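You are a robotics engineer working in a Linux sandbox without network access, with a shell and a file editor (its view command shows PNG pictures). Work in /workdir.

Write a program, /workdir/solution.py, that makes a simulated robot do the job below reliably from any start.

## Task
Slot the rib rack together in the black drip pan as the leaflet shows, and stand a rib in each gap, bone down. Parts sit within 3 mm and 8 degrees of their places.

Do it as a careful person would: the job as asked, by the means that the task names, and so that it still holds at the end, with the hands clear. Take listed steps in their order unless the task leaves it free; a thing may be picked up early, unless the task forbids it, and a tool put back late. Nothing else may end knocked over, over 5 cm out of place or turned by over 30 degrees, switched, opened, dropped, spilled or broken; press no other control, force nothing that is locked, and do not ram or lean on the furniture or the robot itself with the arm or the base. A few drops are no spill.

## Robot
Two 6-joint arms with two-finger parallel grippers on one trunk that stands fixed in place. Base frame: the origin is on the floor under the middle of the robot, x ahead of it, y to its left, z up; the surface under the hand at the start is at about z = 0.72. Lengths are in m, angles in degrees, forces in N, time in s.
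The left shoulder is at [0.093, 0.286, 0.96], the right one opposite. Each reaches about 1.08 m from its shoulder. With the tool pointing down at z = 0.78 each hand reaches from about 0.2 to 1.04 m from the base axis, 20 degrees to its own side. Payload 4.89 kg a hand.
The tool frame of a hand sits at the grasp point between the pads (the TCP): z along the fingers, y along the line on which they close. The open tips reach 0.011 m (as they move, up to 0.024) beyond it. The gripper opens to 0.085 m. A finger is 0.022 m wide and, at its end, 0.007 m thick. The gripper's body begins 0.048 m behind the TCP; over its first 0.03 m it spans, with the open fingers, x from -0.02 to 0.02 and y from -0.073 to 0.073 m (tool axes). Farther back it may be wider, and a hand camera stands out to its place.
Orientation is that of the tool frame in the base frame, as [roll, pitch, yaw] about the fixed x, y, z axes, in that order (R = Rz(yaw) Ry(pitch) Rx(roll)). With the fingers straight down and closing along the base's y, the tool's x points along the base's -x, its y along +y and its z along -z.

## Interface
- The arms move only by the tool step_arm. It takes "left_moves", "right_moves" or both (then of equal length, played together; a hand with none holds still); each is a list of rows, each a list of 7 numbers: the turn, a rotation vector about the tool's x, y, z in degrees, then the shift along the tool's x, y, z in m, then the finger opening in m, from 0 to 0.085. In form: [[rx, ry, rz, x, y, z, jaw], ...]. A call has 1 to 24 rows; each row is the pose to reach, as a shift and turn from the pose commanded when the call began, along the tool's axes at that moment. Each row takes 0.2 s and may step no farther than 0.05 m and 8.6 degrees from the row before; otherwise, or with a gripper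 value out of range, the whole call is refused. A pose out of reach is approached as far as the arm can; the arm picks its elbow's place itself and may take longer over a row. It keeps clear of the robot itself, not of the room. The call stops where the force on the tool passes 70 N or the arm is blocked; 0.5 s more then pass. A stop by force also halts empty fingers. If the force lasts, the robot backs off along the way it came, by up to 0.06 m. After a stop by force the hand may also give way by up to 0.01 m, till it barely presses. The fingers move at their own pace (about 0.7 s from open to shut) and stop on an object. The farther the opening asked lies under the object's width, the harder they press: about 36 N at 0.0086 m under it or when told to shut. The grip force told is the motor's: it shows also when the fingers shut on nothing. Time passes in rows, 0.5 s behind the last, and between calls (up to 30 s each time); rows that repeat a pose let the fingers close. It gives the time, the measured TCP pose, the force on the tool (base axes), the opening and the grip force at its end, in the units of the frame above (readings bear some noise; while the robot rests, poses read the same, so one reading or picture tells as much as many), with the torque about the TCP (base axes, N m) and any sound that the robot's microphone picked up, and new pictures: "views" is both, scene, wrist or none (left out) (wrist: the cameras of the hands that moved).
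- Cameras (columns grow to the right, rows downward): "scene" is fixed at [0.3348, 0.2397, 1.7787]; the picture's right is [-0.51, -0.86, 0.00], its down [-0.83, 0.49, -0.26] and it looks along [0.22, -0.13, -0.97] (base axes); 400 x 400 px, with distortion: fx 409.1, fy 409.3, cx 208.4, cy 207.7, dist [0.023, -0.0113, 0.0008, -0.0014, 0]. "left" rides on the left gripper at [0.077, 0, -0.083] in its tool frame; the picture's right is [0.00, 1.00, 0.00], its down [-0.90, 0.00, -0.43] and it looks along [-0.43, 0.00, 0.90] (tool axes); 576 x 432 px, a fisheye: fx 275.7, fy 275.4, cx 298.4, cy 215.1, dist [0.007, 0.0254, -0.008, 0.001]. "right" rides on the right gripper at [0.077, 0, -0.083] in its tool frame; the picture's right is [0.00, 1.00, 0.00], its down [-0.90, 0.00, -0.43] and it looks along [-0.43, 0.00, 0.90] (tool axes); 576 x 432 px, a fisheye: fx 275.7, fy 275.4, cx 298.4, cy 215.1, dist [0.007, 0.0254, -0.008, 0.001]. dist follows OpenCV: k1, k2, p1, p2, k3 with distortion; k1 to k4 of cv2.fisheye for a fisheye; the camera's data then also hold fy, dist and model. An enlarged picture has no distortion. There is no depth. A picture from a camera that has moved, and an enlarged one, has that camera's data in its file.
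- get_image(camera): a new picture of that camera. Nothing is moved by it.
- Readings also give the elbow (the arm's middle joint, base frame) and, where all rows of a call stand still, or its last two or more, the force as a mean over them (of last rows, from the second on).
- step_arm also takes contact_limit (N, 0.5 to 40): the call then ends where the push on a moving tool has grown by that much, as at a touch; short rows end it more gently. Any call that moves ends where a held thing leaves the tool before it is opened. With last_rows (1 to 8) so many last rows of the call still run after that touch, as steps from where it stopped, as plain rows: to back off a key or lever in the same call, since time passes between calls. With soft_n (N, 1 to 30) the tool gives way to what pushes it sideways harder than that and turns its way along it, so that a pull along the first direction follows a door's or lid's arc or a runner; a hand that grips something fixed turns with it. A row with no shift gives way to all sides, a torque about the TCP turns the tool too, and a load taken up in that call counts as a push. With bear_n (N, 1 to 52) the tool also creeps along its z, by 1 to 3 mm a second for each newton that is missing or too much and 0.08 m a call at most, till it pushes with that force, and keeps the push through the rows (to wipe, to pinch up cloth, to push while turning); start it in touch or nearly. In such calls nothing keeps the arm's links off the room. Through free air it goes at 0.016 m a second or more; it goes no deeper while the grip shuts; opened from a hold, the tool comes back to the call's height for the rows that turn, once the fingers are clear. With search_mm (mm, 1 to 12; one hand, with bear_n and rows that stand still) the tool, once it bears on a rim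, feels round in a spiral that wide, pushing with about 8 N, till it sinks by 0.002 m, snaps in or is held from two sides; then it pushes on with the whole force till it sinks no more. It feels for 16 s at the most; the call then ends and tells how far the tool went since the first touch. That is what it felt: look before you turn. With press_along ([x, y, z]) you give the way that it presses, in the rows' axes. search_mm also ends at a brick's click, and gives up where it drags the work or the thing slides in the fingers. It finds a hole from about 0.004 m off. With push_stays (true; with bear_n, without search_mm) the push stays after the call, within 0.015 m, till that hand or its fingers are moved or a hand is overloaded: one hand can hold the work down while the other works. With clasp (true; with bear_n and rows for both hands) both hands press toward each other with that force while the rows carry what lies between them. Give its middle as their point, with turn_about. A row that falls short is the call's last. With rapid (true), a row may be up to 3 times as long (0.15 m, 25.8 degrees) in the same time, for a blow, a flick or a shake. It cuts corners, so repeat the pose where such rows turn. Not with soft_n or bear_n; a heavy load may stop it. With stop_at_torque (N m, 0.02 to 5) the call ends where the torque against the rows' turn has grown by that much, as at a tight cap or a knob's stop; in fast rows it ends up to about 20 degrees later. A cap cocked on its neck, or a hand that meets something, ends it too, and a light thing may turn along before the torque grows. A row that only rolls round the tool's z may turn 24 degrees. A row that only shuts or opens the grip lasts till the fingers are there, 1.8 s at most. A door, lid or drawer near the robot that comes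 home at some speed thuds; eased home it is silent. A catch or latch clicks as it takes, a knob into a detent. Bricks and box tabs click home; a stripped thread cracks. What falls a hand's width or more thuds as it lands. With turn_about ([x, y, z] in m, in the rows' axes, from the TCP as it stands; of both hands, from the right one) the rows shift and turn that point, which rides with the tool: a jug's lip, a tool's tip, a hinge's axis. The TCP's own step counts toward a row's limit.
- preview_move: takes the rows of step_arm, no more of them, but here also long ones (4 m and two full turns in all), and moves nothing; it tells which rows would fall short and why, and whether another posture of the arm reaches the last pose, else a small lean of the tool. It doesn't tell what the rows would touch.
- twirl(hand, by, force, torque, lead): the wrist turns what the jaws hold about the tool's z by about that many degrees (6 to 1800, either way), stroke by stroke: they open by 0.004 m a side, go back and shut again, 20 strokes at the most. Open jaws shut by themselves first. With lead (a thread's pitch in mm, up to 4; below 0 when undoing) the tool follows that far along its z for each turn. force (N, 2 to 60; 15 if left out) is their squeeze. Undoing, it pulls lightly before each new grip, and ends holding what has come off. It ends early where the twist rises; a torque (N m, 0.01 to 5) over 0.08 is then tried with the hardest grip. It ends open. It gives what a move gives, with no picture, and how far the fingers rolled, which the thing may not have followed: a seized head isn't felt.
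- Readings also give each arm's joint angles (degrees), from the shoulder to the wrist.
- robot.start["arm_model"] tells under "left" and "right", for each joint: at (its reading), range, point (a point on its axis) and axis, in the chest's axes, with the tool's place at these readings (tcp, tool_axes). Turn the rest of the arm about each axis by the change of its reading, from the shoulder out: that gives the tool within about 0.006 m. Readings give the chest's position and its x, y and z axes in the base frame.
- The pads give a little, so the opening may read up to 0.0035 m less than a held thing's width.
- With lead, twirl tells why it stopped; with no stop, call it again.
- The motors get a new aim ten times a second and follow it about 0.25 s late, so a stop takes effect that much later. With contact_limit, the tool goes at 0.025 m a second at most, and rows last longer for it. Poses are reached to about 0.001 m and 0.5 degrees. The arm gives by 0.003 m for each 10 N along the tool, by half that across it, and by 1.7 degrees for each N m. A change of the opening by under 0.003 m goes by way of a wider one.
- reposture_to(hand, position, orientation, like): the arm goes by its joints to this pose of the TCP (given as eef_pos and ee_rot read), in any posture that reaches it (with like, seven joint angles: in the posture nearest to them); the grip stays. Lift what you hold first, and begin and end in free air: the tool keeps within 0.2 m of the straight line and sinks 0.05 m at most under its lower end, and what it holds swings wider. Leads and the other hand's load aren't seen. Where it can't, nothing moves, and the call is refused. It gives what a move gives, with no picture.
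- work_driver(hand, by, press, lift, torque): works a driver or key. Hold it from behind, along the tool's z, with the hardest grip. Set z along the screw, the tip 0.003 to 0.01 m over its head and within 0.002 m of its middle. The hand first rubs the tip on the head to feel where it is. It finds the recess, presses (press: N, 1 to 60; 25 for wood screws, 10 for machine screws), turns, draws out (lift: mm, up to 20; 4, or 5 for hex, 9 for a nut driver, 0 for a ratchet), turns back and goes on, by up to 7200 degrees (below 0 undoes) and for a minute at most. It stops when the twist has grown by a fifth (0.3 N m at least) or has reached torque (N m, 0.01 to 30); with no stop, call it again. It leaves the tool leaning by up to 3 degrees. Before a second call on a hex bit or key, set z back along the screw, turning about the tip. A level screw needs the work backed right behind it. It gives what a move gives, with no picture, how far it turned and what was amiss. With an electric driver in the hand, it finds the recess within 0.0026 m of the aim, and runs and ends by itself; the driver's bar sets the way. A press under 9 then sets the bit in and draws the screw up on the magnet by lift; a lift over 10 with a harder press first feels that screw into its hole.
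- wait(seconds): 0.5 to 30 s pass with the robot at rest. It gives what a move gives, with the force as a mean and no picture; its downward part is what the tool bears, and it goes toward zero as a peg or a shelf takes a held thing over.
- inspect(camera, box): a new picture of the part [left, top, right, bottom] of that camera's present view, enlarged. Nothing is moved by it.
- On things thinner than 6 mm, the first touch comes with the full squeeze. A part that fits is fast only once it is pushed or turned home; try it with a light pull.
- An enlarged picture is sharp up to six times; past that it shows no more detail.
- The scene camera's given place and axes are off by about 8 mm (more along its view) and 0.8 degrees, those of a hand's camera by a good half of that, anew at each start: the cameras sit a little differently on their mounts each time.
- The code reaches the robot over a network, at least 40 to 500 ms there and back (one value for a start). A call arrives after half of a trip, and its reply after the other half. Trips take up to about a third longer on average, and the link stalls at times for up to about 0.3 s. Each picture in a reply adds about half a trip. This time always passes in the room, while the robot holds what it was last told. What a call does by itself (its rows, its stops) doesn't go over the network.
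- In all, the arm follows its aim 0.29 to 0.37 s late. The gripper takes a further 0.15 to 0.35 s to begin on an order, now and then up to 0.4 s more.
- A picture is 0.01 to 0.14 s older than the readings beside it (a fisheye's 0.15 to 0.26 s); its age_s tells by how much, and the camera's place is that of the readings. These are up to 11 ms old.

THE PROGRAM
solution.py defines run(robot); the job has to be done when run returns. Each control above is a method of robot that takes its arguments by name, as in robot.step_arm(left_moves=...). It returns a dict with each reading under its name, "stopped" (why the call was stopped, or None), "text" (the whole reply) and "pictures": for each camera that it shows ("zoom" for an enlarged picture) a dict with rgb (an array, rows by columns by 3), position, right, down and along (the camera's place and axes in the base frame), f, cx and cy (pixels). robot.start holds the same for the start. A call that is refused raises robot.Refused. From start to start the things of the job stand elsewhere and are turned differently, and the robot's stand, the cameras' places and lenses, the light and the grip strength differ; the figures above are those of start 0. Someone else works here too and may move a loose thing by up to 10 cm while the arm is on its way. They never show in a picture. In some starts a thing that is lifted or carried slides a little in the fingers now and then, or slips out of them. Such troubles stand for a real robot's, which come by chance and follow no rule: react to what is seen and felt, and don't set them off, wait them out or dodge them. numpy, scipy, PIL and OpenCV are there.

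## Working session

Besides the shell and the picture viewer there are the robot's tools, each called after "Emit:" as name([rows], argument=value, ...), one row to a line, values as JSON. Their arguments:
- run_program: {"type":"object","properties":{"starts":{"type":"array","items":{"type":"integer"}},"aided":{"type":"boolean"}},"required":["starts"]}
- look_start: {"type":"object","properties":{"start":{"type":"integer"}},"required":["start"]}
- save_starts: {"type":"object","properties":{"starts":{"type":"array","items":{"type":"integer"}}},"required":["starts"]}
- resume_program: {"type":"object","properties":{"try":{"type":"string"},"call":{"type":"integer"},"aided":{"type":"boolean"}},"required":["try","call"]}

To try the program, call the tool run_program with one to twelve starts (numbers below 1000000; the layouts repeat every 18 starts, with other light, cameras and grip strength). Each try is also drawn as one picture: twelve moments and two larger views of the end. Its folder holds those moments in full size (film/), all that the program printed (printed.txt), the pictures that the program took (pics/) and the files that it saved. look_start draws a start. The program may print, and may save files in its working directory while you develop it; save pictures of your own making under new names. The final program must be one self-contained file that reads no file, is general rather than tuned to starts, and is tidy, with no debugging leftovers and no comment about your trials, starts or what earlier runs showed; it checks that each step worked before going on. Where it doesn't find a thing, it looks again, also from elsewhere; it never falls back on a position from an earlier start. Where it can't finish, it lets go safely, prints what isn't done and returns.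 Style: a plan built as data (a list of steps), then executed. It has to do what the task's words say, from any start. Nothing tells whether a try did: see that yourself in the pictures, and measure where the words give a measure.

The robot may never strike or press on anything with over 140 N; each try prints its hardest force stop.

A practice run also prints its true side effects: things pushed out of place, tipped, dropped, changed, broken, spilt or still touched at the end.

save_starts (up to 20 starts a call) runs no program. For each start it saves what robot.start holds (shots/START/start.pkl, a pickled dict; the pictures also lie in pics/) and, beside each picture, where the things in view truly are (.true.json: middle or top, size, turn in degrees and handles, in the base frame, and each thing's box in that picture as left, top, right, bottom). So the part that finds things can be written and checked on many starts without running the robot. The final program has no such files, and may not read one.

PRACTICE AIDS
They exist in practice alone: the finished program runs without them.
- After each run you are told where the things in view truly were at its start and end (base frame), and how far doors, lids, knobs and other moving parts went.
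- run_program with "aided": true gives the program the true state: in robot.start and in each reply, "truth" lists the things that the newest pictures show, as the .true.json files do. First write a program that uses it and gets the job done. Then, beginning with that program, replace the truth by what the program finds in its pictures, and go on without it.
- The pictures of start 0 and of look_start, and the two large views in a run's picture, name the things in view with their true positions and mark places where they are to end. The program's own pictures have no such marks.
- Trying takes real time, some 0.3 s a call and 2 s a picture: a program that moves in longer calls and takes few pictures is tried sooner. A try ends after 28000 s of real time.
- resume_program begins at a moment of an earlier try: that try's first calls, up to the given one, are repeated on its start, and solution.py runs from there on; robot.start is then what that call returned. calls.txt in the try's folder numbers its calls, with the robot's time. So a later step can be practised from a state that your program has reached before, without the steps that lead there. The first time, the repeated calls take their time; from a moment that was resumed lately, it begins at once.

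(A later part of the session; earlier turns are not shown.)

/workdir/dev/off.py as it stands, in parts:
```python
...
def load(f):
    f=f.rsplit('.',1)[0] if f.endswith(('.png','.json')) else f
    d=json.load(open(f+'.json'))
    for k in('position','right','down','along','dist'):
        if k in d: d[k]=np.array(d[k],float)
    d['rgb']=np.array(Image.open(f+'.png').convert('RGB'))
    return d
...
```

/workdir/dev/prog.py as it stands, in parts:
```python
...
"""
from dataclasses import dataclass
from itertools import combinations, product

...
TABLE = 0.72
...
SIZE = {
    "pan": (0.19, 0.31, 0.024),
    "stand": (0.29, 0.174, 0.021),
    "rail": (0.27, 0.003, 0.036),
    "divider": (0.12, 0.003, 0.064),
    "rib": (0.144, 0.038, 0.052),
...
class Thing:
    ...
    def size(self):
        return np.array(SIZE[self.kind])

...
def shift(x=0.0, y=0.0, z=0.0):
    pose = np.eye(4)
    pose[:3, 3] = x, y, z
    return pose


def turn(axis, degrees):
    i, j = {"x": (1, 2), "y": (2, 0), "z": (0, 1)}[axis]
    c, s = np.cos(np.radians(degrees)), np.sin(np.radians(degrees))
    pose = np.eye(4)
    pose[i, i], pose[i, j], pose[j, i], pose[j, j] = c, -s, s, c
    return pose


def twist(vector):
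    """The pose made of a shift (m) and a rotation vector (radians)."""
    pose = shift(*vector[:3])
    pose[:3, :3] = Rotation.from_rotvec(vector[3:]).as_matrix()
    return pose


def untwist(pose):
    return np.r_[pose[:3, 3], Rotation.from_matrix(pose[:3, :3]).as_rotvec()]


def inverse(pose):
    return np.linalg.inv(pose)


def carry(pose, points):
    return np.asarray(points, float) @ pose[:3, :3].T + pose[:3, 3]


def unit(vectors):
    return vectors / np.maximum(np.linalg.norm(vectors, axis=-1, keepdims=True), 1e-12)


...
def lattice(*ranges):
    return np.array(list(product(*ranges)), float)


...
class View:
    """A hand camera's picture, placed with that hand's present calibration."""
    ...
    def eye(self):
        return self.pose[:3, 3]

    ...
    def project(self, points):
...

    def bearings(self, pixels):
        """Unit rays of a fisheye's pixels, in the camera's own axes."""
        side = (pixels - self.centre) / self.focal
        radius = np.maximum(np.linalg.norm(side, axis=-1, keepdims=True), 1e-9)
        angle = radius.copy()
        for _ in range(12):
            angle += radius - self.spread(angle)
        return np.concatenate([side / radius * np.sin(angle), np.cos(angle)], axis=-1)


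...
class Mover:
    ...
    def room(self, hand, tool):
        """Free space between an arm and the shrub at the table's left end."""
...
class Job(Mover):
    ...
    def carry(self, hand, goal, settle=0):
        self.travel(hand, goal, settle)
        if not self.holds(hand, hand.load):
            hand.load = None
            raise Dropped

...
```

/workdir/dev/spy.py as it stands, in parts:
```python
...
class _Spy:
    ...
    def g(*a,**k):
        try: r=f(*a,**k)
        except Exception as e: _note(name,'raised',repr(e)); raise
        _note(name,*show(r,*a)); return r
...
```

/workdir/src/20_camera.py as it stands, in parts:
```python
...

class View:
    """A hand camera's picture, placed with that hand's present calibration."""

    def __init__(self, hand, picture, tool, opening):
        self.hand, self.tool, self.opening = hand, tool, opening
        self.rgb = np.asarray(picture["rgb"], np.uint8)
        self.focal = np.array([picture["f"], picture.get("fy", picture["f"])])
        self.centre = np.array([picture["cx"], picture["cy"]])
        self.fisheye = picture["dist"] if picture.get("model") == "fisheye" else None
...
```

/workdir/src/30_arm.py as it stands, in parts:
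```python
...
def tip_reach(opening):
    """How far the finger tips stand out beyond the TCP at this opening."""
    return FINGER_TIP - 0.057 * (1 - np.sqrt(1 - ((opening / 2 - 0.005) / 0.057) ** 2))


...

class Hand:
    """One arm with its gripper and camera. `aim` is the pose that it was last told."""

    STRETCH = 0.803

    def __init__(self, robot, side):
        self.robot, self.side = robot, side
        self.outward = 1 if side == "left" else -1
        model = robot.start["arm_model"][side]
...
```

```bash
cd /workdir && ls runs/014_start36/pics | head -12 | tr '\n' ' '; cat > dev/ds.py <<'E'
import sys,os,json,glob,pickle,importlib,time
sys.path.insert(0,'/workdir/dev')
import subprocess
parts=[open(f).read().rstrip('\n') for f in sorted(glob.glob('/workdir/src/[0-9]*.py'))]
open('/workdir/dev/prog.py','w').write('\n\n\n'.join(parts)+'\n')
from prog import *
import prog
from PIL import Image
np.set_printoptions(suppress=True,precision=2,linewidth=200)
K={'long slotted rail':'rail','divider plate':'divider','rubbed beef rib':'rib','black drip pan':'pan','grooved plate stand':'stand'}
class H:
    def __init__(s,side): s.side=side; s.mount=np.eye(4); s.load=None
def things(T):
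    out=[]
    for t in T:
        if t['name'] not in K: continue
        k=K[t['name']]; x=Thing(k,shift(*t['centre'])@turn('z',(t['yaw']+(90 if k in('pan','stand') else 0)+90)%180-90)); x.tilt=t['tilt']; out.append(x)
    return out
class Run:
    def __init__(s,name,cal=True):
        s.dir=glob.glob(f'/workdir/runs/{name}')[0] if not name.startswith('/') else name; s.name=os.path.basename(s.dir)
        s.log=pickle.load(open(s.dir+'/log.pkl','rb')); s.hands={k:H(k) for k in('left','right')}; s.items=[]; last=None
        for e in s.log:
            if 'note' in e: continue
            if 'left_eef_pos' in e: last=e
            for p in e['pics']:
                side=p if p!='zoom' else e['kw']['camera']
                if side in s.hands: s.items.append((e,last,p,side))
        f=s.dir+'/mount.pkl'
        if cal and os.path.exists(f):
            for k,m in pickle.load(open(f,'rb')).items(): s.hands[k].mount=m
    def view(s,item):
        e,last,p,side=item; f=f"{s.dir}/pics/{e['call']:03d}_{p}"
        d=json.load(open(f+'.json')); d['rgb']=np.array(Image.open(f+'.png').convert('RGB'))
        T=shift(*last[side+'_eef_pos']); T[:3,:3]=Rotation.from_euler('xyz',last[side+'_ee_rot'],degrees=True).as_matrix()
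        v=View(s.hands[side],d,T,last[side+'_width']); v.call=e['call']; v.truth=things(e['truth']); v.stack=e['stack']; v.run=s
        v.get=lambda k:[t for t in v.truth if t.kind==k]
        return v
    def views(s,*words,no=()): return [s.view(i) for i in s.items if all(w in i[0]['stack'] for w in words) and not any(w in i[0]['stack'] for w in no)]
    def start(s): return [s.view(i) for i in s.items if i[0]['call']==0]
    def at(s,c): return [s.view(i) for i in s.items if i[0]['call']==c][0]
def runs(*pats,**k): return [Run(d,**k) for p in (pats or ('013_*','014_*')) for d in sorted(glob.glob('/workdir/runs/'+p)) if os.path.exists(d+'/log.pkl')]
def sheet(ims,cols,f='/tmp/m1.png'):
    ims=[np.dstack([i]*3) if i.ndim==2 else i for i in ims]; h=max(i.shape[0] for i in ims); w=max(i.shape[1] for i in ims)
    W=np.zeros((h*((len(ims)+cols-1)//cols),w*cols,3),np.uint8)
    for k,i in enumerate(ims): W[(k//cols)*h:(k//cols)*h+i.shape[0],(k%cols)*w:(k%cols)*w+i.shape[1]]=np.clip(i,0,255)
    Image.fromarray(W).save(f)
E
python3 - <<'E'
s=open('/workdir/src/20_camera.py').read()
s=s.replace("from dataclasses","from dataclasses")
s=s.replace('''    def bearings(self, pixels):''','''    @cached_property
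    def open_area(self):
        """1 where the picture shows the room, 0 on the gripper and outside the lens's circle."""
        mask = np.zeros(self.rgb.shape[:2], np.uint8)
        if self.fisheye is None:
            mask[:] = 1
        else:
            cv2.circle(mask, tuple(int(c) for c in self.centre), int(1.08 * self.focal[0]), 1, -1)
        for piece in gripper_pieces(self.opening):
            corners = cv2.convexHull(self.project(carry(self.tool, piece)).astype(np.float32))
            cv2.fillConvexPoly(mask, np.clip(corners, -4000, 4000).astype(np.int32), 0)
        mask[:1], mask[-1:], mask[:, :1], mask[:, -1:] = 0, 0, 0, 0
        return cv2.erode(mask, np.ones((7, 7), np.uint8)).astype(np.float32)

    def sample(self, image, points):
        """The values of an image of this view at places in the room."""
        pixels = np.clip(self.project(points), -9, 9999).astype(np.float32)
        flat = pixels.reshape(-1, 2)
        padded = np.resize(flat, (-(-len(flat) // 1024), 1024, 2))
        values = cv2.remap(image, padded, None, cv2.INTER_LINEAR).reshape(-1, *image.shape[2:])
        return values[:len(flat)].reshape(pixels.shape[:-1] + image.shape[2:])

    def bearings(self, pixels):''')
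open('/workdir/src/20_camera.py','w').write(s)
s=open('/workdir/src/00_head.py').read()
s=s.replace("from itertools","from functools import cached_property\nfrom itertools")
open('/workdir/src/00_head.py','w').write(s)
s=open('/workdir/src/30_arm.py').read()
s=s.replace('''class Hand:''','''def gripper_pieces(opening):
    """Convex pieces that together cover what a hand's camera sees of its gripper."""
    tip, half = tip_reach(opening), opening / 2
    finger = lattice((-0.012, 0.012), half + np.array([-0.001, 0.008]), (tip + 0.001, tip - 0.04))
    back = lattice((-0.012, 0.012), half + np.array([0.0, 0.014]), (tip - 0.007, tip - 0.04))
    knuckle = lattice((-0.018, 0.018), half + np.array([-0.002, 0.032]), (tip - 0.042, tip - 0.055))
    links = lattice((-0.02, 0.02), (0.008, 0.068), (-0.075, -0.09))
    side = [np.vstack([finger, back]), np.vstack([back[1::2], knuckle]), np.vstack([knuckle, links])]
    return side + [piece * [1, -1, 1] for piece in side] + [lattice((0, 0.03), (-0.04, 0.04), (-0.07, -0.09))]


class Hand:''')
open('/workdir/src/30_arm.py','w').write(s)
E
cat > src/40_calibration.py <<'E'
# ---------------------------------------------------------------- calibration

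CALIBRATION_LEANS = ((0, 0, 0), (-80, 0, 0), (-35, 30, 0), (0, 0, 24), (70, 0, 0), (10, 10, -22))


def landmarks(view):
    """Rays and descriptors of the marks that a picture shows."""
    grey = cv2.createCLAHE(2.0, (6, 6)).apply(cv2.cvtColor(view.rgb, cv2.COLOR_RGB2GRAY))
    finder = cv2.SIFT_create(1500, 3, 0.02, 10, 1.4, True)
    points, descriptors = finder.detectAndCompute(grey, view.open_area.astype(np.uint8))
    return view.bearings(np.array([point.pt for point in points]).reshape(-1, 2)), descriptors


def ray_misses(a, b, rays_a, rays_b):
    """By what angle the rays of two cameras miss each other."""
    one, other = rays_a @ a[:3, :3].T, rays_b @ b[:3, :3].T
    base = unit(b[:3, 3] - a[:3, 3])
    normal_one, normal_other = np.cross(base, one), np.cross(base, other)
    scale = np.sqrt((normal_one ** 2).sum(1) + (normal_other ** 2).sum(1) + 1e-4)
    return (normal_one * other).sum(1) / scale


def calibrate(views):
    """Sets each camera's mount so that the rays to the same marks meet. Returns whether that held."""
    hands = list({view.hand.side: view.hand for view in views}.values())
    marks = [landmarks(view) for view in views]
    pairs = []
    for i, j in combinations(range(len(views)), 2):
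        if min(len(marks[i][0]), len(marks[j][0])) < 2:
            continue
        matches = cv2.BFMatcher().knnMatch(marks[i][1], marks[j][1], k=2)
        index = np.array([(m.queryIdx, m.trainIdx) for m, n in matches if m.distance < 0.75 * n.distance], int)
        rays = [marks[k][0][index.reshape(-1, 2)[:, n]] for n, k in enumerate((i, j))]
        likely = np.abs(ray_misses(views[i].pose, views[j].pose, *rays)) < 0.05
        pairs.append((views[i], views[j], rays[0][likely], rays[1][likely]))

    def misses(mounts):
        for hand, mount in zip(hands, mounts.reshape(-1, 6)):
            hand.mount = twist(mount)
        return np.concatenate([ray_misses(a.pose, b.pose, *rays) for a, b, *rays in pairs])

    mounts = np.zeros(6 * len(hands))
    for scale in (0.01, 0.003, 0.001):
        mounts = least_squares(lambda m: np.r_[misses(m), 0.05 * m], mounts, loss="cauchy", f_scale=scale,
                               x_scale=0.005, max_nfev=25).x
    return (np.abs(misses(mounts)) < 0.002).sum() > 400
E
rm src/40_vision.py; cat > dev/t.py <<'E'
from ds import *
for r in runs(cal=False):
    V=r.views('survey'); t=time.time(); ok=calibrate(V); t=time.time()-t
    pickle.dump({k:h.mount for k,h in r.hands.items()},open(r.dir+'/mount.pkl','wb'))
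    s=f'{r.name} {ok} {t:.1f}s '
    for k,h in r.hands.items():
        v=[v for v in V if v.hand is h][0]; u=untwist(h.mount); s+=f'{k[0]} {u[:3]*1e3} {np.degrees(u[3:])} '
    print(s)
    full={k:h.mount for k,h in r.hands.items()}
    for k,h in r.hands.items():
        h.mount=np.eye(4); calibrate([v for v in V if v.hand is h]); u=untwist(inverse(full[k])@h.mount); print('    alone',k,u[:3]*1e3,np.degrees(u[3:]),end='')
    print()
V=r.views('survey')[:3]+[r.at(c) for c in [i[0]['call'] for i in r.items if 'take' in i[0]['stack']][:4]]+r.views('stand_rib','check_pan')[:2]
sheet([np.where(v.open_area[...,None]>0,v.rgb,v.rgb*0.6+[70,0,70]) for v in V],3)
E
python3 dev/t.py
```

```text
000_left.json 000_left.png 000_right.json 000_right.png 000_scene.json 000_scene.png 003_right.json 003_right.png 006_right.json 006_right.png 008_right.json 008_right.png Traceback (most recent call last):
  File "/workdir/dev/t.py", line 3, in <module>
    V=r.views('survey'); t=time.time(); ok=calibrate(V); t=time.time()-t
  File "/workdir/dev/ds.py", line 39, in views
    def views(s,*words,no=()): return [s.view(i) for i in s.items if all(w in i[0]['stack'] for w in words) and not any(w in i[0]['stack'] for w in no)]
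                                       ~~~~~~^^^
  File "/workdir/dev/ds.py", line 34, in view
    d=json.load(open(f+'.json')); d['rgb']=np.array(Image.open(f+'.png').convert('RGB'))
                ~~~~^^^^^^^^^^^
FileNotFoundError: [Errno 2] No such file or directory: '/workdir/runs/013_start38/pics/005_right.json'
```

View /tmp/m1.png

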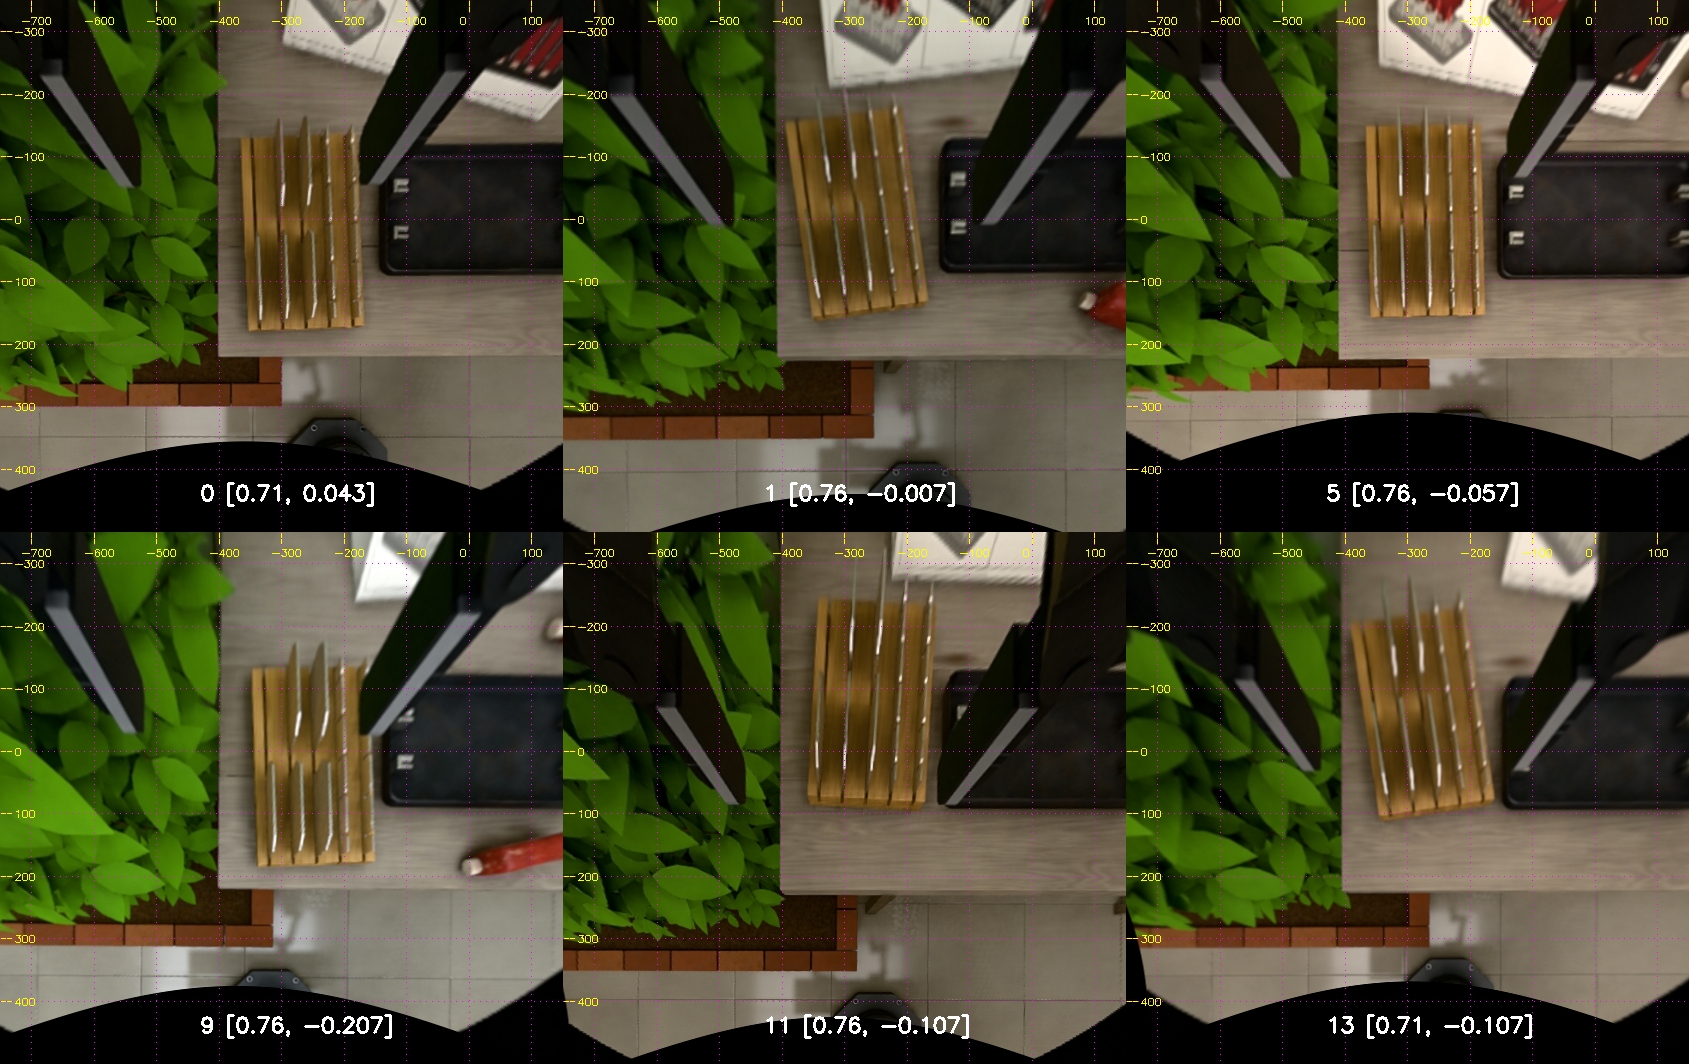

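```bash
cd /workdir && python3 - <<'E'
s=open('dev/ds.py').read()
s=s.replace('''        f=s.dir+'/mount.pkl\'''','''        s.files={}
        for p in('left','right','zoom'):
            fs=sorted(glob.glob(f'{s.dir}/pics/*_{p}.png'),key=lambda f:int(os.path.basename(f).split('_')[0])); its=[i for i in s.items if i[2]==p]
            if len(fs)!=len(its): print('count',s.name,p,len(fs),len(its))
            for f,i in zip(fs,its): s.files[i[0]['call'],p]=f[:-4]
        s.items=[i for i in s.items if (i[0]['call'],i[2]) in s.files]
        f=s.dir+'/mount.pkl\'''')
s=s.replace('''f=f"{s.dir}/pics/{e['call']:03d}_{p}"''','''f=s.files[e['call'],p]''')
open('dev/ds.py','w').write(s)
E
rm /tmp/m1.png; python3 dev/t.py
```

```text
013_start38 True 3.0s l [ 0.6  -5.92  2.54] [-0.23  0.33  0.05] r [-1.38 -0.03 -6.7 ] [-0.08  0.03 -0.14] 
    alone left [-0.26 -0.19  2.03] [ 0.02  0.04 -0.03]    alone right [-0.34 -2.18 11.18] [-0.    0.07 -0.11]
014_start36 True 3.1s l [-3.67  4.06 -8.62] [-0.5  -0.35 -0.42] r [ 3.87 -3.58  7.32] [0.01 0.07 0.63] 
    alone left [0.   0.1  0.41] [ 0.02 -0.    0.02]    alone right [  0.12   2.99 -15.73] [-0.01  0.01 -0.01]
014_start41 True 3.4s l [ 1.3   2.66 -0.3 ] [ 0.33  0.41 -0.26] r [0.35 1.19 4.91] [ 0.19 -0.73 -0.14] 
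    alone left [-0.05  0.02 -0.04] [0.   0.   0.01]    alone right [ -0.63   6.4  -32.1 ] [-0.03  0.06 -0.1 ]
014_start43 True 3.0s l [ 1.24 -3.01  3.79] [-0.24 -0.26 -0.16] r [ 3.81 -5.56  1.07] [ 0.05 -0.34 -0.05] 
    alone left [ 0.07  0.42 -0.26] [ 0.04 -0.03  0.07]    alone right [ -0.03   6.92 -38.8 ] [-0.01  0.03 -0.05]
014_start45 True 4.6s l [-0.07  4.06 -7.3 ] [-0.5   0.11 -0.26] r [ 1.31 -1.61 -0.22] [ 0.22 -0.23 -0.15] 
    alone left [ 0.13 -0.    0.25] [ 0.05 -0.03  0.06]    alone right [ 0.4  -1.19  6.49] [-0.03 -0.06  0.06]
014_start48 True 3.3s l [6.01 3.74 3.99] [0.12 0.01 0.03] r [ 0.52  3.79 -6.16] [ 0.17 -0.09  0.58] 
    alone left [ 0.28 -0.21  0.79] [ 0.03 -0.05  0.07]    alone right [ 0.11 -1.88  8.6 ] [-0.06 -0.03  0.02]
014_start50 True 3.5s l [-0.36  0.15 -4.17] [0.05 0.32 0.05] r [ 1.69  0.12 -7.29] [ 0.32  0.33 -0.01] 
    alone left [-0.16  0.25 -0.38] [ 0.02  0.03 -0.03]    alone right [ -0.09   2.44 -14.75] [-0.04  0.06 -0.09]
014_start53 True 3.3s l [ 3.18 -2.72 -0.21] [-0.74 -0.13 -0.01] r [1.93 3.05 0.94] [-0.32  0.24  0.08] 
    alone left [-0.16 -0.04  0.41] [0.01 0.02 0.03]    alone right [-0.51 -6.88 32.05] [-0.04  0.02 -0.04]
```

```bash
cd /workdir && cat > dev/t2.py <<'E'
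from ds import *
for r in runs():
    V=r.views('survey'); full={k:h.mount for k,h in r.hands.items()}
    E=r.views(no=('survey',))[2:]; E=[v for v in E if v.tool[2,3]>0.86]
    ex=[]
    for k in r.hands:
        e=[v for v in E if v.hand.side==k]; ex+=e[::max(1,len(e)//6)][:7]
    for h in r.hands.values(): h.mount=np.eye(4)
    calibrate(V+ex); s=r.name
    for k,h in r.hands.items():
        u=untwist(inverse(h.mount)@full[k]); s+=f' {k[0]} {u[:3]*1e3} {np.degrees(u[3:])} '
    print(s); pickle.dump({k:h.mount for k,h in r.hands.items()},open(r.dir+'/mount.pkl','wb'))
E
python3 dev/t2.py
```

```text
013_start38 l [ 0.18  0.14 -0.93] [-0.01 -0.    0.  ]  r [ 0.12  0.25 -0.9 ] [-0.01 -0.03  0.02] 
014_start36 l [ 0.07 -0.03 -0.24] [ 0.01 -0.01  0.01]  r [-0.17  0.1  -0.11] [ 0.01  0.01 -0.  ] 
014_start41 l [ 0.41  0.15 -0.12] [ 0.02 -0.03 -0.03]  r [ 0.33 -0.1  -0.27] [-0.02 -0.06  0.01] 
014_start43 l [-0.19 -0.03  0.15] [ 0.    0.03 -0.02]  r [ 0.23 -0.    0.37] [-0.01 -0.   -0.05] 
014_start45 l [-0.04 -0.29  0.23] [-0.01  0.   -0.01]  r [0.02 0.09 0.62] [ 0.    0.02 -0.04] 
014_start48 l [ 0.19  0.63 -0.93] [ 0.03 -0.04  0.11]  r [-0.47  0.44 -0.4 ] [ 0.06 -0.02  0.15] 
014_start50 l [ 0.17 -0.05  0.03] [ 0.   -0.05  0.07]  r [ 0.04 -0.13  0.33] [ 0.02 -0.03  0.09] 
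014_start53 l [-0.12  0.18  0.29] [ 0.04  0.03 -0.04]  r [0.39 0.16 0.3 ] [ 0.02 -0.03 -0.04] 
```

View /tmp/m1.png

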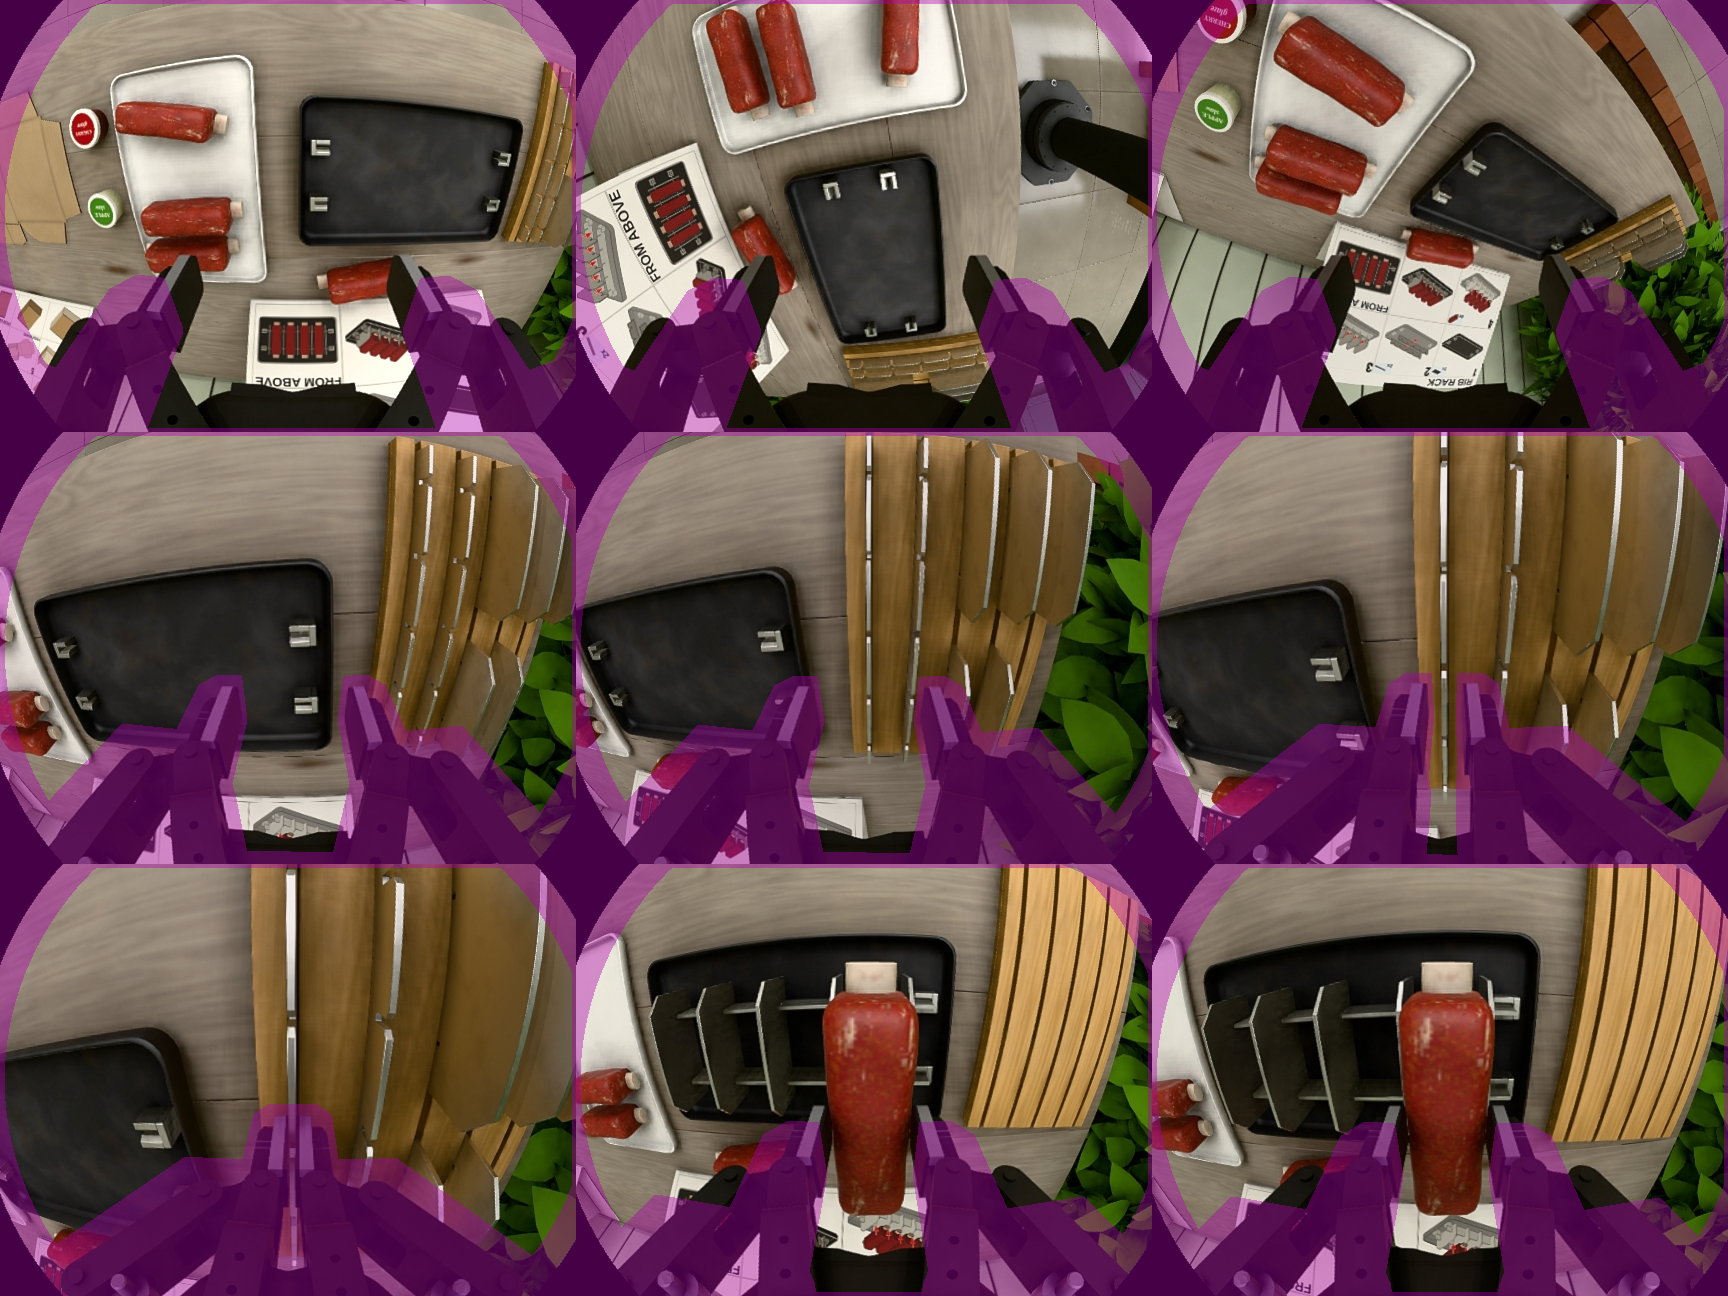

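```bash
cd /workdir && python3 - <<'E'
s=open('src/30_arm.py').read()
s=s.replace("lattice((0, 0.03), (-0.04, 0.04), (-0.07, -0.09))","lattice((0, 0.036), (-0.04, 0, 0.04), (-0.069, -0.09))")
s=s.replace("links = lattice((-0.02, 0.02), (0.008, 0.068), (-0.075, -0.09))","links = lattice((-0.02, 0.02), (0.008, 0.07), (-0.07, -0.09))")
open('src/30_arm.py','w').write(s)
s=open('src/20_camera.py').read()
a=s.index("    def sample(self"); b=s.index("    def bearings(")
s=s[:a]+'''    @cached_property
    def colour(self):
        return cv2.GaussianBlur(self.rgb.astype(np.float32), (0, 0), 0.7)

    @cached_property
    def lightness(self):
        """Brightness, with 1 for the usual brightness of the room."""
        grey = self.colour.max(axis=2)
        return grey / np.percentile(grey[self.open_area > 0], 65)

    @cached_property
    def redness(self):
        red, green, blue = np.moveaxis(self.colour, 2, 0)
        return (red - np.maximum(green, blue)) / (red + 12)

    @cached_property
    def yellowness(self):
        red, green, blue = np.moveaxis(self.colour, 2, 0)
        return (np.minimum(red, green) - blue) / (green + 12)

    def sample(self, image, points):
        """The values of an image of this view at places in the room."""
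        return pixel_values(image, self.project(points))

'''+s[b:]
s=s.replace('''class View:''','''def pixel_values(image, pixels):
    flat = np.clip(pixels, -9, 9999).astype(np.float32).reshape(-1, 2)
    padded = np.resize(flat, (len(flat) // 1024 + 1, 1024, 2))
    values = cv2.remap(image, padded, None, cv2.INTER_LINEAR).reshape(-1, *image.shape[2:])
    return values[:len(flat)].reshape(pixels.shape[:-1] + image.shape[2:])


def ramp(values, low, high):
    return np.clip((values - low) / (high - low), 0, 1)


class View:''')
s=s.replace("int(1.08 * self.focal[0])","int(1.1 * self.focal[0])")
open('src/20_camera.py','w').write(s)
E
cat > src/41_fitting.py <<'E'
# ---------------------------------------------------------------- finding shapes in pictures

CELL = 0.004


def plan_view(views, feature, height, centre, half):
    """A feature of the pictures laid out on a level plane: its grid, mean value and whether it was seen."""
    xs, ys = (c + np.arange(-h, h + CELL / 2, CELL) for c, h in zip(centre[:2], half))
    grid = np.stack([*np.meshgrid(xs, ys, indexing="ij"), np.full((len(xs), len(ys)), height)], axis=-1)
    total, weight = np.zeros(grid.shape[:2]), np.zeros(grid.shape[:2])
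    for view in views:
        steepness = np.maximum(unit(view.eye - grid)[..., 2], 0)
        share = view.sample(view.open_area, grid) * steepness ** 4
        total += share * view.sample(feature(view).astype(np.float32), grid)
        weight += share
    return grid, (total / np.maximum(weight, 1e-6)).astype(np.float32), weight > 0.02


def match_rectangle(grid, values, seen, size, yaws, band, margin=0.016):
    """How well a rectangle, high inside its rim and low around it, fits at each cell, and at which yaw."""
    radius = int(np.hypot(*size[:2]) / 2 / CELL + margin / CELL) + 1
    cells = CELL * lattice(range(-radius, radius + 1), range(-radius, radius + 1), [0])
    signed = ((values - 0.5) * seen).astype(np.float32)
    scores = []
    for yaw in yaws:
        beyond = (np.abs(carry(turn("z", -yaw), cells))[:, :2] - np.array(size[:2]) / 2).max(axis=1)
        inner, outer = (beyond < 0) & (beyond > -band), (beyond > 0.002) & (beyond < margin)
        kernel = (inner / inner.sum() - outer / outer.sum()).reshape(2 * radius + 1, -1)
        scores.append(cv2.filter2D(signed, -1, kernel.astype(np.float32), borderType=cv2.BORDER_CONSTANT))
    return np.max(scores, axis=0), np.asarray(yaws)[np.argmax(scores, axis=0)]


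def along_lines(starts, ends, spacing):
    """Points on straight lines, and the direction of the line at each."""
    points, directions = [np.zeros((0, 3))], [np.zeros((0, 3))]
    lengths = np.linalg.norm(np.subtract(ends, starts), axis=-1)
    marks = np.r_[0, np.cumsum(lengths)]
    for start, end, length, passed in zip(starts, ends, lengths, marks):
        places = np.arange((spacing / 2 - passed) % spacing, length, spacing)
        direction = unit(np.subtract(end, start))
        points.append(start + places[:, None] * direction)
        directions.append(np.tile(direction, (len(places), 1)))
    return np.vstack(points), np.vstack(directions)


def silhouette(view, pose, corners, spacing):
    """The outline of a convex body as this view shows it, running so that its outside is on the left."""
    rays = unit(corners - carry(inverse(pose), view.eye))
    along = unit(rays.mean(axis=0))
    right = unit(np.cross(along, np.eye(3)[np.argmin(np.abs(along))]))
    flat = np.column_stack([rays @ right, rays @ np.cross(along, right)]) / np.maximum(rays @ along, 0.02)[:, None]
    ring = corners[cv2.convexHull(flat.astype(np.float32), returnPoints=False)[:, 0]]
    return along_lines(ring, np.roll(ring, -1, axis=0), spacing)


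def hidden(view, points, things):
    """Which points lie behind one of the things, as seen from this view."""
    covered = np.zeros(len(points), bool)
    for thing in things:
        back = inverse(thing.pose)
        eye = carry(back, view.eye)
        ray = carry(back, points) - eye
        ray[np.abs(ray) < 1e-9] = 1e-9
        near, far = np.sort([(sign * (thing.size / 2 + 0.002) - eye) / ray for sign in (-1, 1)], axis=0)
        covered |= (near.max(axis=1) < np.minimum(far.min(axis=1), 1)) & (far.min(axis=1) > 0)
    return covered


def fit_outline(thing, views, lines, response, freedom, reaches, covers=()):
    """Moves a thing's model onto the edges in the pictures.

    lines(view, pose) gives points and directions in the thing's frame; response(view, pixels, scale)
    rates each step of the pixel rows that cross them; freedom gives how far each of the three shifts
    and turns may be in doubt (0 holds it fast). Returns the pose, the share of the points in view that
    lie on an edge, and their number.
    """
    pose, free = thing.pose, np.flatnonzero(freedom)
    doubt = np.asarray(freedom, float)[free]
    for reach in reaches:
        slopes, offsets, weights = [], [], []
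        for view in views:
            points, directions = lines(view, pose)
            world = carry(pose, points)
            pixels = view.project(world)
            tangent = unit(view.project(carry(pose, points + 1e-4 * directions)) - pixels)
            normal = tangent[:, ::-1] * [1, -1]
            slope = np.stack([((view.project(carry(pose @ twist(1e-4 * np.eye(6)[k]), points)) - pixels)
                               * normal).sum(axis=1) / 1e-4 for k in free], axis=1)
            scale = view.focal[0] / np.linalg.norm(world - view.eye, axis=1)
            limit = np.maximum(reach * scale, 2.0)
            steps = np.arange(-np.ceil(limit.max(initial=2)) - 8, np.ceil(limit.max(initial=2)) + 8.1, 0.5)
            rows = pixels[:, None] + steps[:, None] * normal[:, None]
            rating = response(view, rows, scale) * (np.abs(steps) <= limit[:, None])
            rating *= (1 - 0.4 * (steps / limit[:, None]) ** 2) * pixel_values(view.open_area, rows)
            best = np.clip(rating.argmax(axis=1), 1, len(steps) - 2)
            before, peak, after = (rating[np.arange(len(best)), best + k] for k in (-1, 0, 1))
            offset = steps[best] + 0.25 * np.clip((after - before) / np.maximum(2 * peak - before - after, 1e-6), -1, 1)
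            shown = (pixel_values(view.open_area, pixels) > 0.5) & ~hidden(view, world, covers)
            slopes.append(slope[shown] / scale[shown, None])
            offsets.append(offset[shown] / scale[shown])
            weights.append(np.clip(peak, 0, 1)[shown] * np.minimum(scale[shown] / 1500, 1) ** 2)
        slope, offset, weight = np.vstack(slopes), np.concatenate(offsets), np.concatenate(weights)
        if len(offset) < 8:
            return thing.pose, 0.0, 0
        moved, change = untwist(inverse(thing.pose) @ pose)[free], np.zeros(len(free))
        for width in reach * np.array([1, 0.6, 0.35, 0.25, 0.25]):
            trust = weight / (1 + ((offset - slope @ change) / width) ** 2) ** 2 / 0.002 ** 2
            change = np.linalg.solve(slope.T @ (slope * trust[:, None]) + np.diag(doubt ** -2.0),
                                     slope.T @ (offset * trust) - moved / doubt ** 2)
        pose = pose @ twist(np.eye(6)[free].T @ change)
    agree = (np.abs(offset - slope @ change) < 0.6 * reach) & (weight > 0.25 * np.percentile(weight, 75)) & (weight > 0)
    return pose, agree.mean(), int(agree.sum())


def step_across(values, gap=2):
    """The rise of the values across each step of their rows."""
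    padded = np.pad(values, [(0, 0), (gap, gap)] + [(0, 0)] * (values.ndim - 2), mode="edge")
    return padded[:, 2 * gap:] - padded[:, :-2 * gap]


def rounded_ring(length, width, radius, height):
    """The corners of a level rectangle with round corners."""
    angles = np.radians(np.linspace(0, 90, 5))
    quarter = np.column_stack([length / 2 - radius * (1 - np.cos(angles)), width / 2 - radius * (1 - np.sin(angles)),
                               np.full(5, height)])
    return np.vstack([quarter * [a, b, 1] for a in (1, -1) for b in (1, -1)])


LEVEL = (0.05, 0.05, 0, 0, 0, 0.3)
E
cat > src/42_pan.py <<'E'
# ---------------------------------------------------------------- the pan and the stand

PAN_BODY = np.vstack([rounded_ring(0.19, 0.31, 0.015, 0.010), rounded_ring(0.18, 0.30, 0.012, -0.012)])


def darkness(view):
    return 1 - ramp(view.lightness, 0.38, 0.6)


def refine_pan(pan, views, covers=(), reaches=(0.004, 0.002, 0.0012)):
    def response(view, rows, scale):
        light = pixel_values(view.lightness, rows)
        return step_across(np.minimum(light, 1.0)) / 0.25 * (1 - ramp(np.roll(light, 6, axis=1), 0.4, 0.6))

    return fit_outline(pan, views, lambda view, pose: silhouette(view, pose, PAN_BODY, 0.004), response,
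                       LEVEL, reaches, covers)


def find_pan(views):
    grid, values, seen = plan_view(views, darkness, TABLE + 0.018, (0.72, -0.05), (0.32, 0.55))
    score, yaw = match_rectangle(grid, values, seen, SIZE["pan"], np.arange(-45, 46, 3), 0.022)
    best = np.unravel_index(score.argmax(), score.shape)
    return Thing("pan", shift(*grid[best][:2], TABLE + SIZE["pan"][2] / 2) @ turn("z", yaw[best])), score[best]
E
cat > dev/t.py <<'E'
from ds import *
for r in runs():
    V=r.views('survey'); T=V[0].get('pan')[0]; g={k:h.mount for k,h in r.hands.items()}
    for h in r.hands.values(): h.mount=np.eye(4)
    p,s=find_pan(r.start()); e=untwist(inverse(T.pose)@p.pose)
    for k,h in r.hands.items(): h.mount=g[k]
    p2,s2=find_pan(V); t=time.time()
    q,sh,n=refine_pan(p2,V,reaches=(0.008,0.004,0.002,0.0012)); e2=untwist(inverse(T.pose)@q)
    print(r.name,f'{s:.2f}',e[:2]*1e3,f'{np.degrees(e[5]):.1f} | {s2:.2f}',e2[:2]*1e3,f'{np.degrees(e2[5]):.2f} {sh:.2f} {n} {time.time()-t:.1f}s')
    pickle.dump(q,open(r.dir+'/pan.pkl','wb'))
# shape of the rim: offset of the found edge against the angle of view
rows=[]
for r in runs():
    q=pickle.load(open(r.dir+'/pan.pkl','rb'))
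    for v in r.views('survey')+r.views('check_pan')[:4]:
        for ax,half,oth in((0,0.095,0.12),(1,0.155,0.06)):
            for sg in(1,-1):
                P=np.zeros((20,81,3)); P[...,2]=0.010; P[...,1-ax]=np.linspace(-oth,oth,20)[:,None]; d=np.linspace(-0.008,0.012,81); P[...,ax]=sg*(half+d)
                W=carry(q,P); ok=v.sample(v.open_area,W).min(1)>0.9
                if ok.sum()<12: continue
                pr=np.median(v.sample(v.lightness,W)[ok],0); gr=np.gradient(np.minimum(pr,1)); k=gr.argmax(); w=np.maximum(gr-gr.max()*0.5,0)*(abs(np.arange(81)-k)<8)
                eye=carry(inverse(q),v.eye); rows.append(((sg*eye[ax]-half)/(eye[2]-0.01),(w@d)/w.sum()*1e3,ax))
rows=np.array(rows)
for a in np.arange(-2.2,1.2,0.2):
    m=(rows[:,0]>=a)&(rows[:,0]<a+0.2)
    if m.sum()>2: print(f'{a+0.1:.1f}',*[f'{np.median(rows[m&(rows[:,2]==k),1]):.2f}({(m&(rows[:,2]==k)).sum()})' if (m&(rows[:,2]==k)).any() else '-' for k in(0,1)],end=' | ')
E
python3 dev/t.py
```

```text
013_start38 0.76 [ 0. -1.] 0.0 | 0.87 [1.2  0.05] 0.03 0.69 2076 0.1s
014_start36 0.52 [-14.  17.] 0.0 | 0.86 [ 0.8  -0.01] -0.03 0.73 2210 0.1s
014_start41 0.75 [0. 1.] 0.0 | 0.81 [0.97 0.01] -0.01 0.74 2197 0.1s
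014_start43 0.62 [ 0. -5.] 0.0 | 0.82 [-0.85 -0.01] -0.07 0.57 1751 0.1s
014_start45 0.50 [-12.   7.] 0.0 | 0.78 [-0.13  0.58] -0.06 0.64 1841 0.1s
014_start48 0.69 [-4. -1.] 0.0 | 0.88 [1.39 0.58] -0.04 0.61 1804 0.1s
014_start50 0.77 [  0. -13.] 0.0 | 0.88 [-0.28 -0.05] -0.08 0.63 1918 0.1s
014_start53 0.80 [-8. -5.] 0.0 | 0.85 [ 0.84 -0.16] 0.03 0.64 1941 0.1s
-1.9 - 0.63(6) | -1.5 0.16(4) -0.66(20) | -1.3 0.43(12) -0.68(11) | -1.1 0.06(10) -0.47(13) | -0.9 -0.19(25) -0.40(17) | -0.7 -0.40(39) -0.59(16) | -0.5 -0.02(54) 0.04(11) | -0.3 -0.87(21) -0.30(27) | -0.1 -0.67(31) -0.20(16) | 0.1 0.81(38) 1.15(23) | 0.3 5.45(9) 4.06(9) | 0.5 8.49(17) 7.11(10) | 0.7 10.54(1) 9.33(6) | 
```

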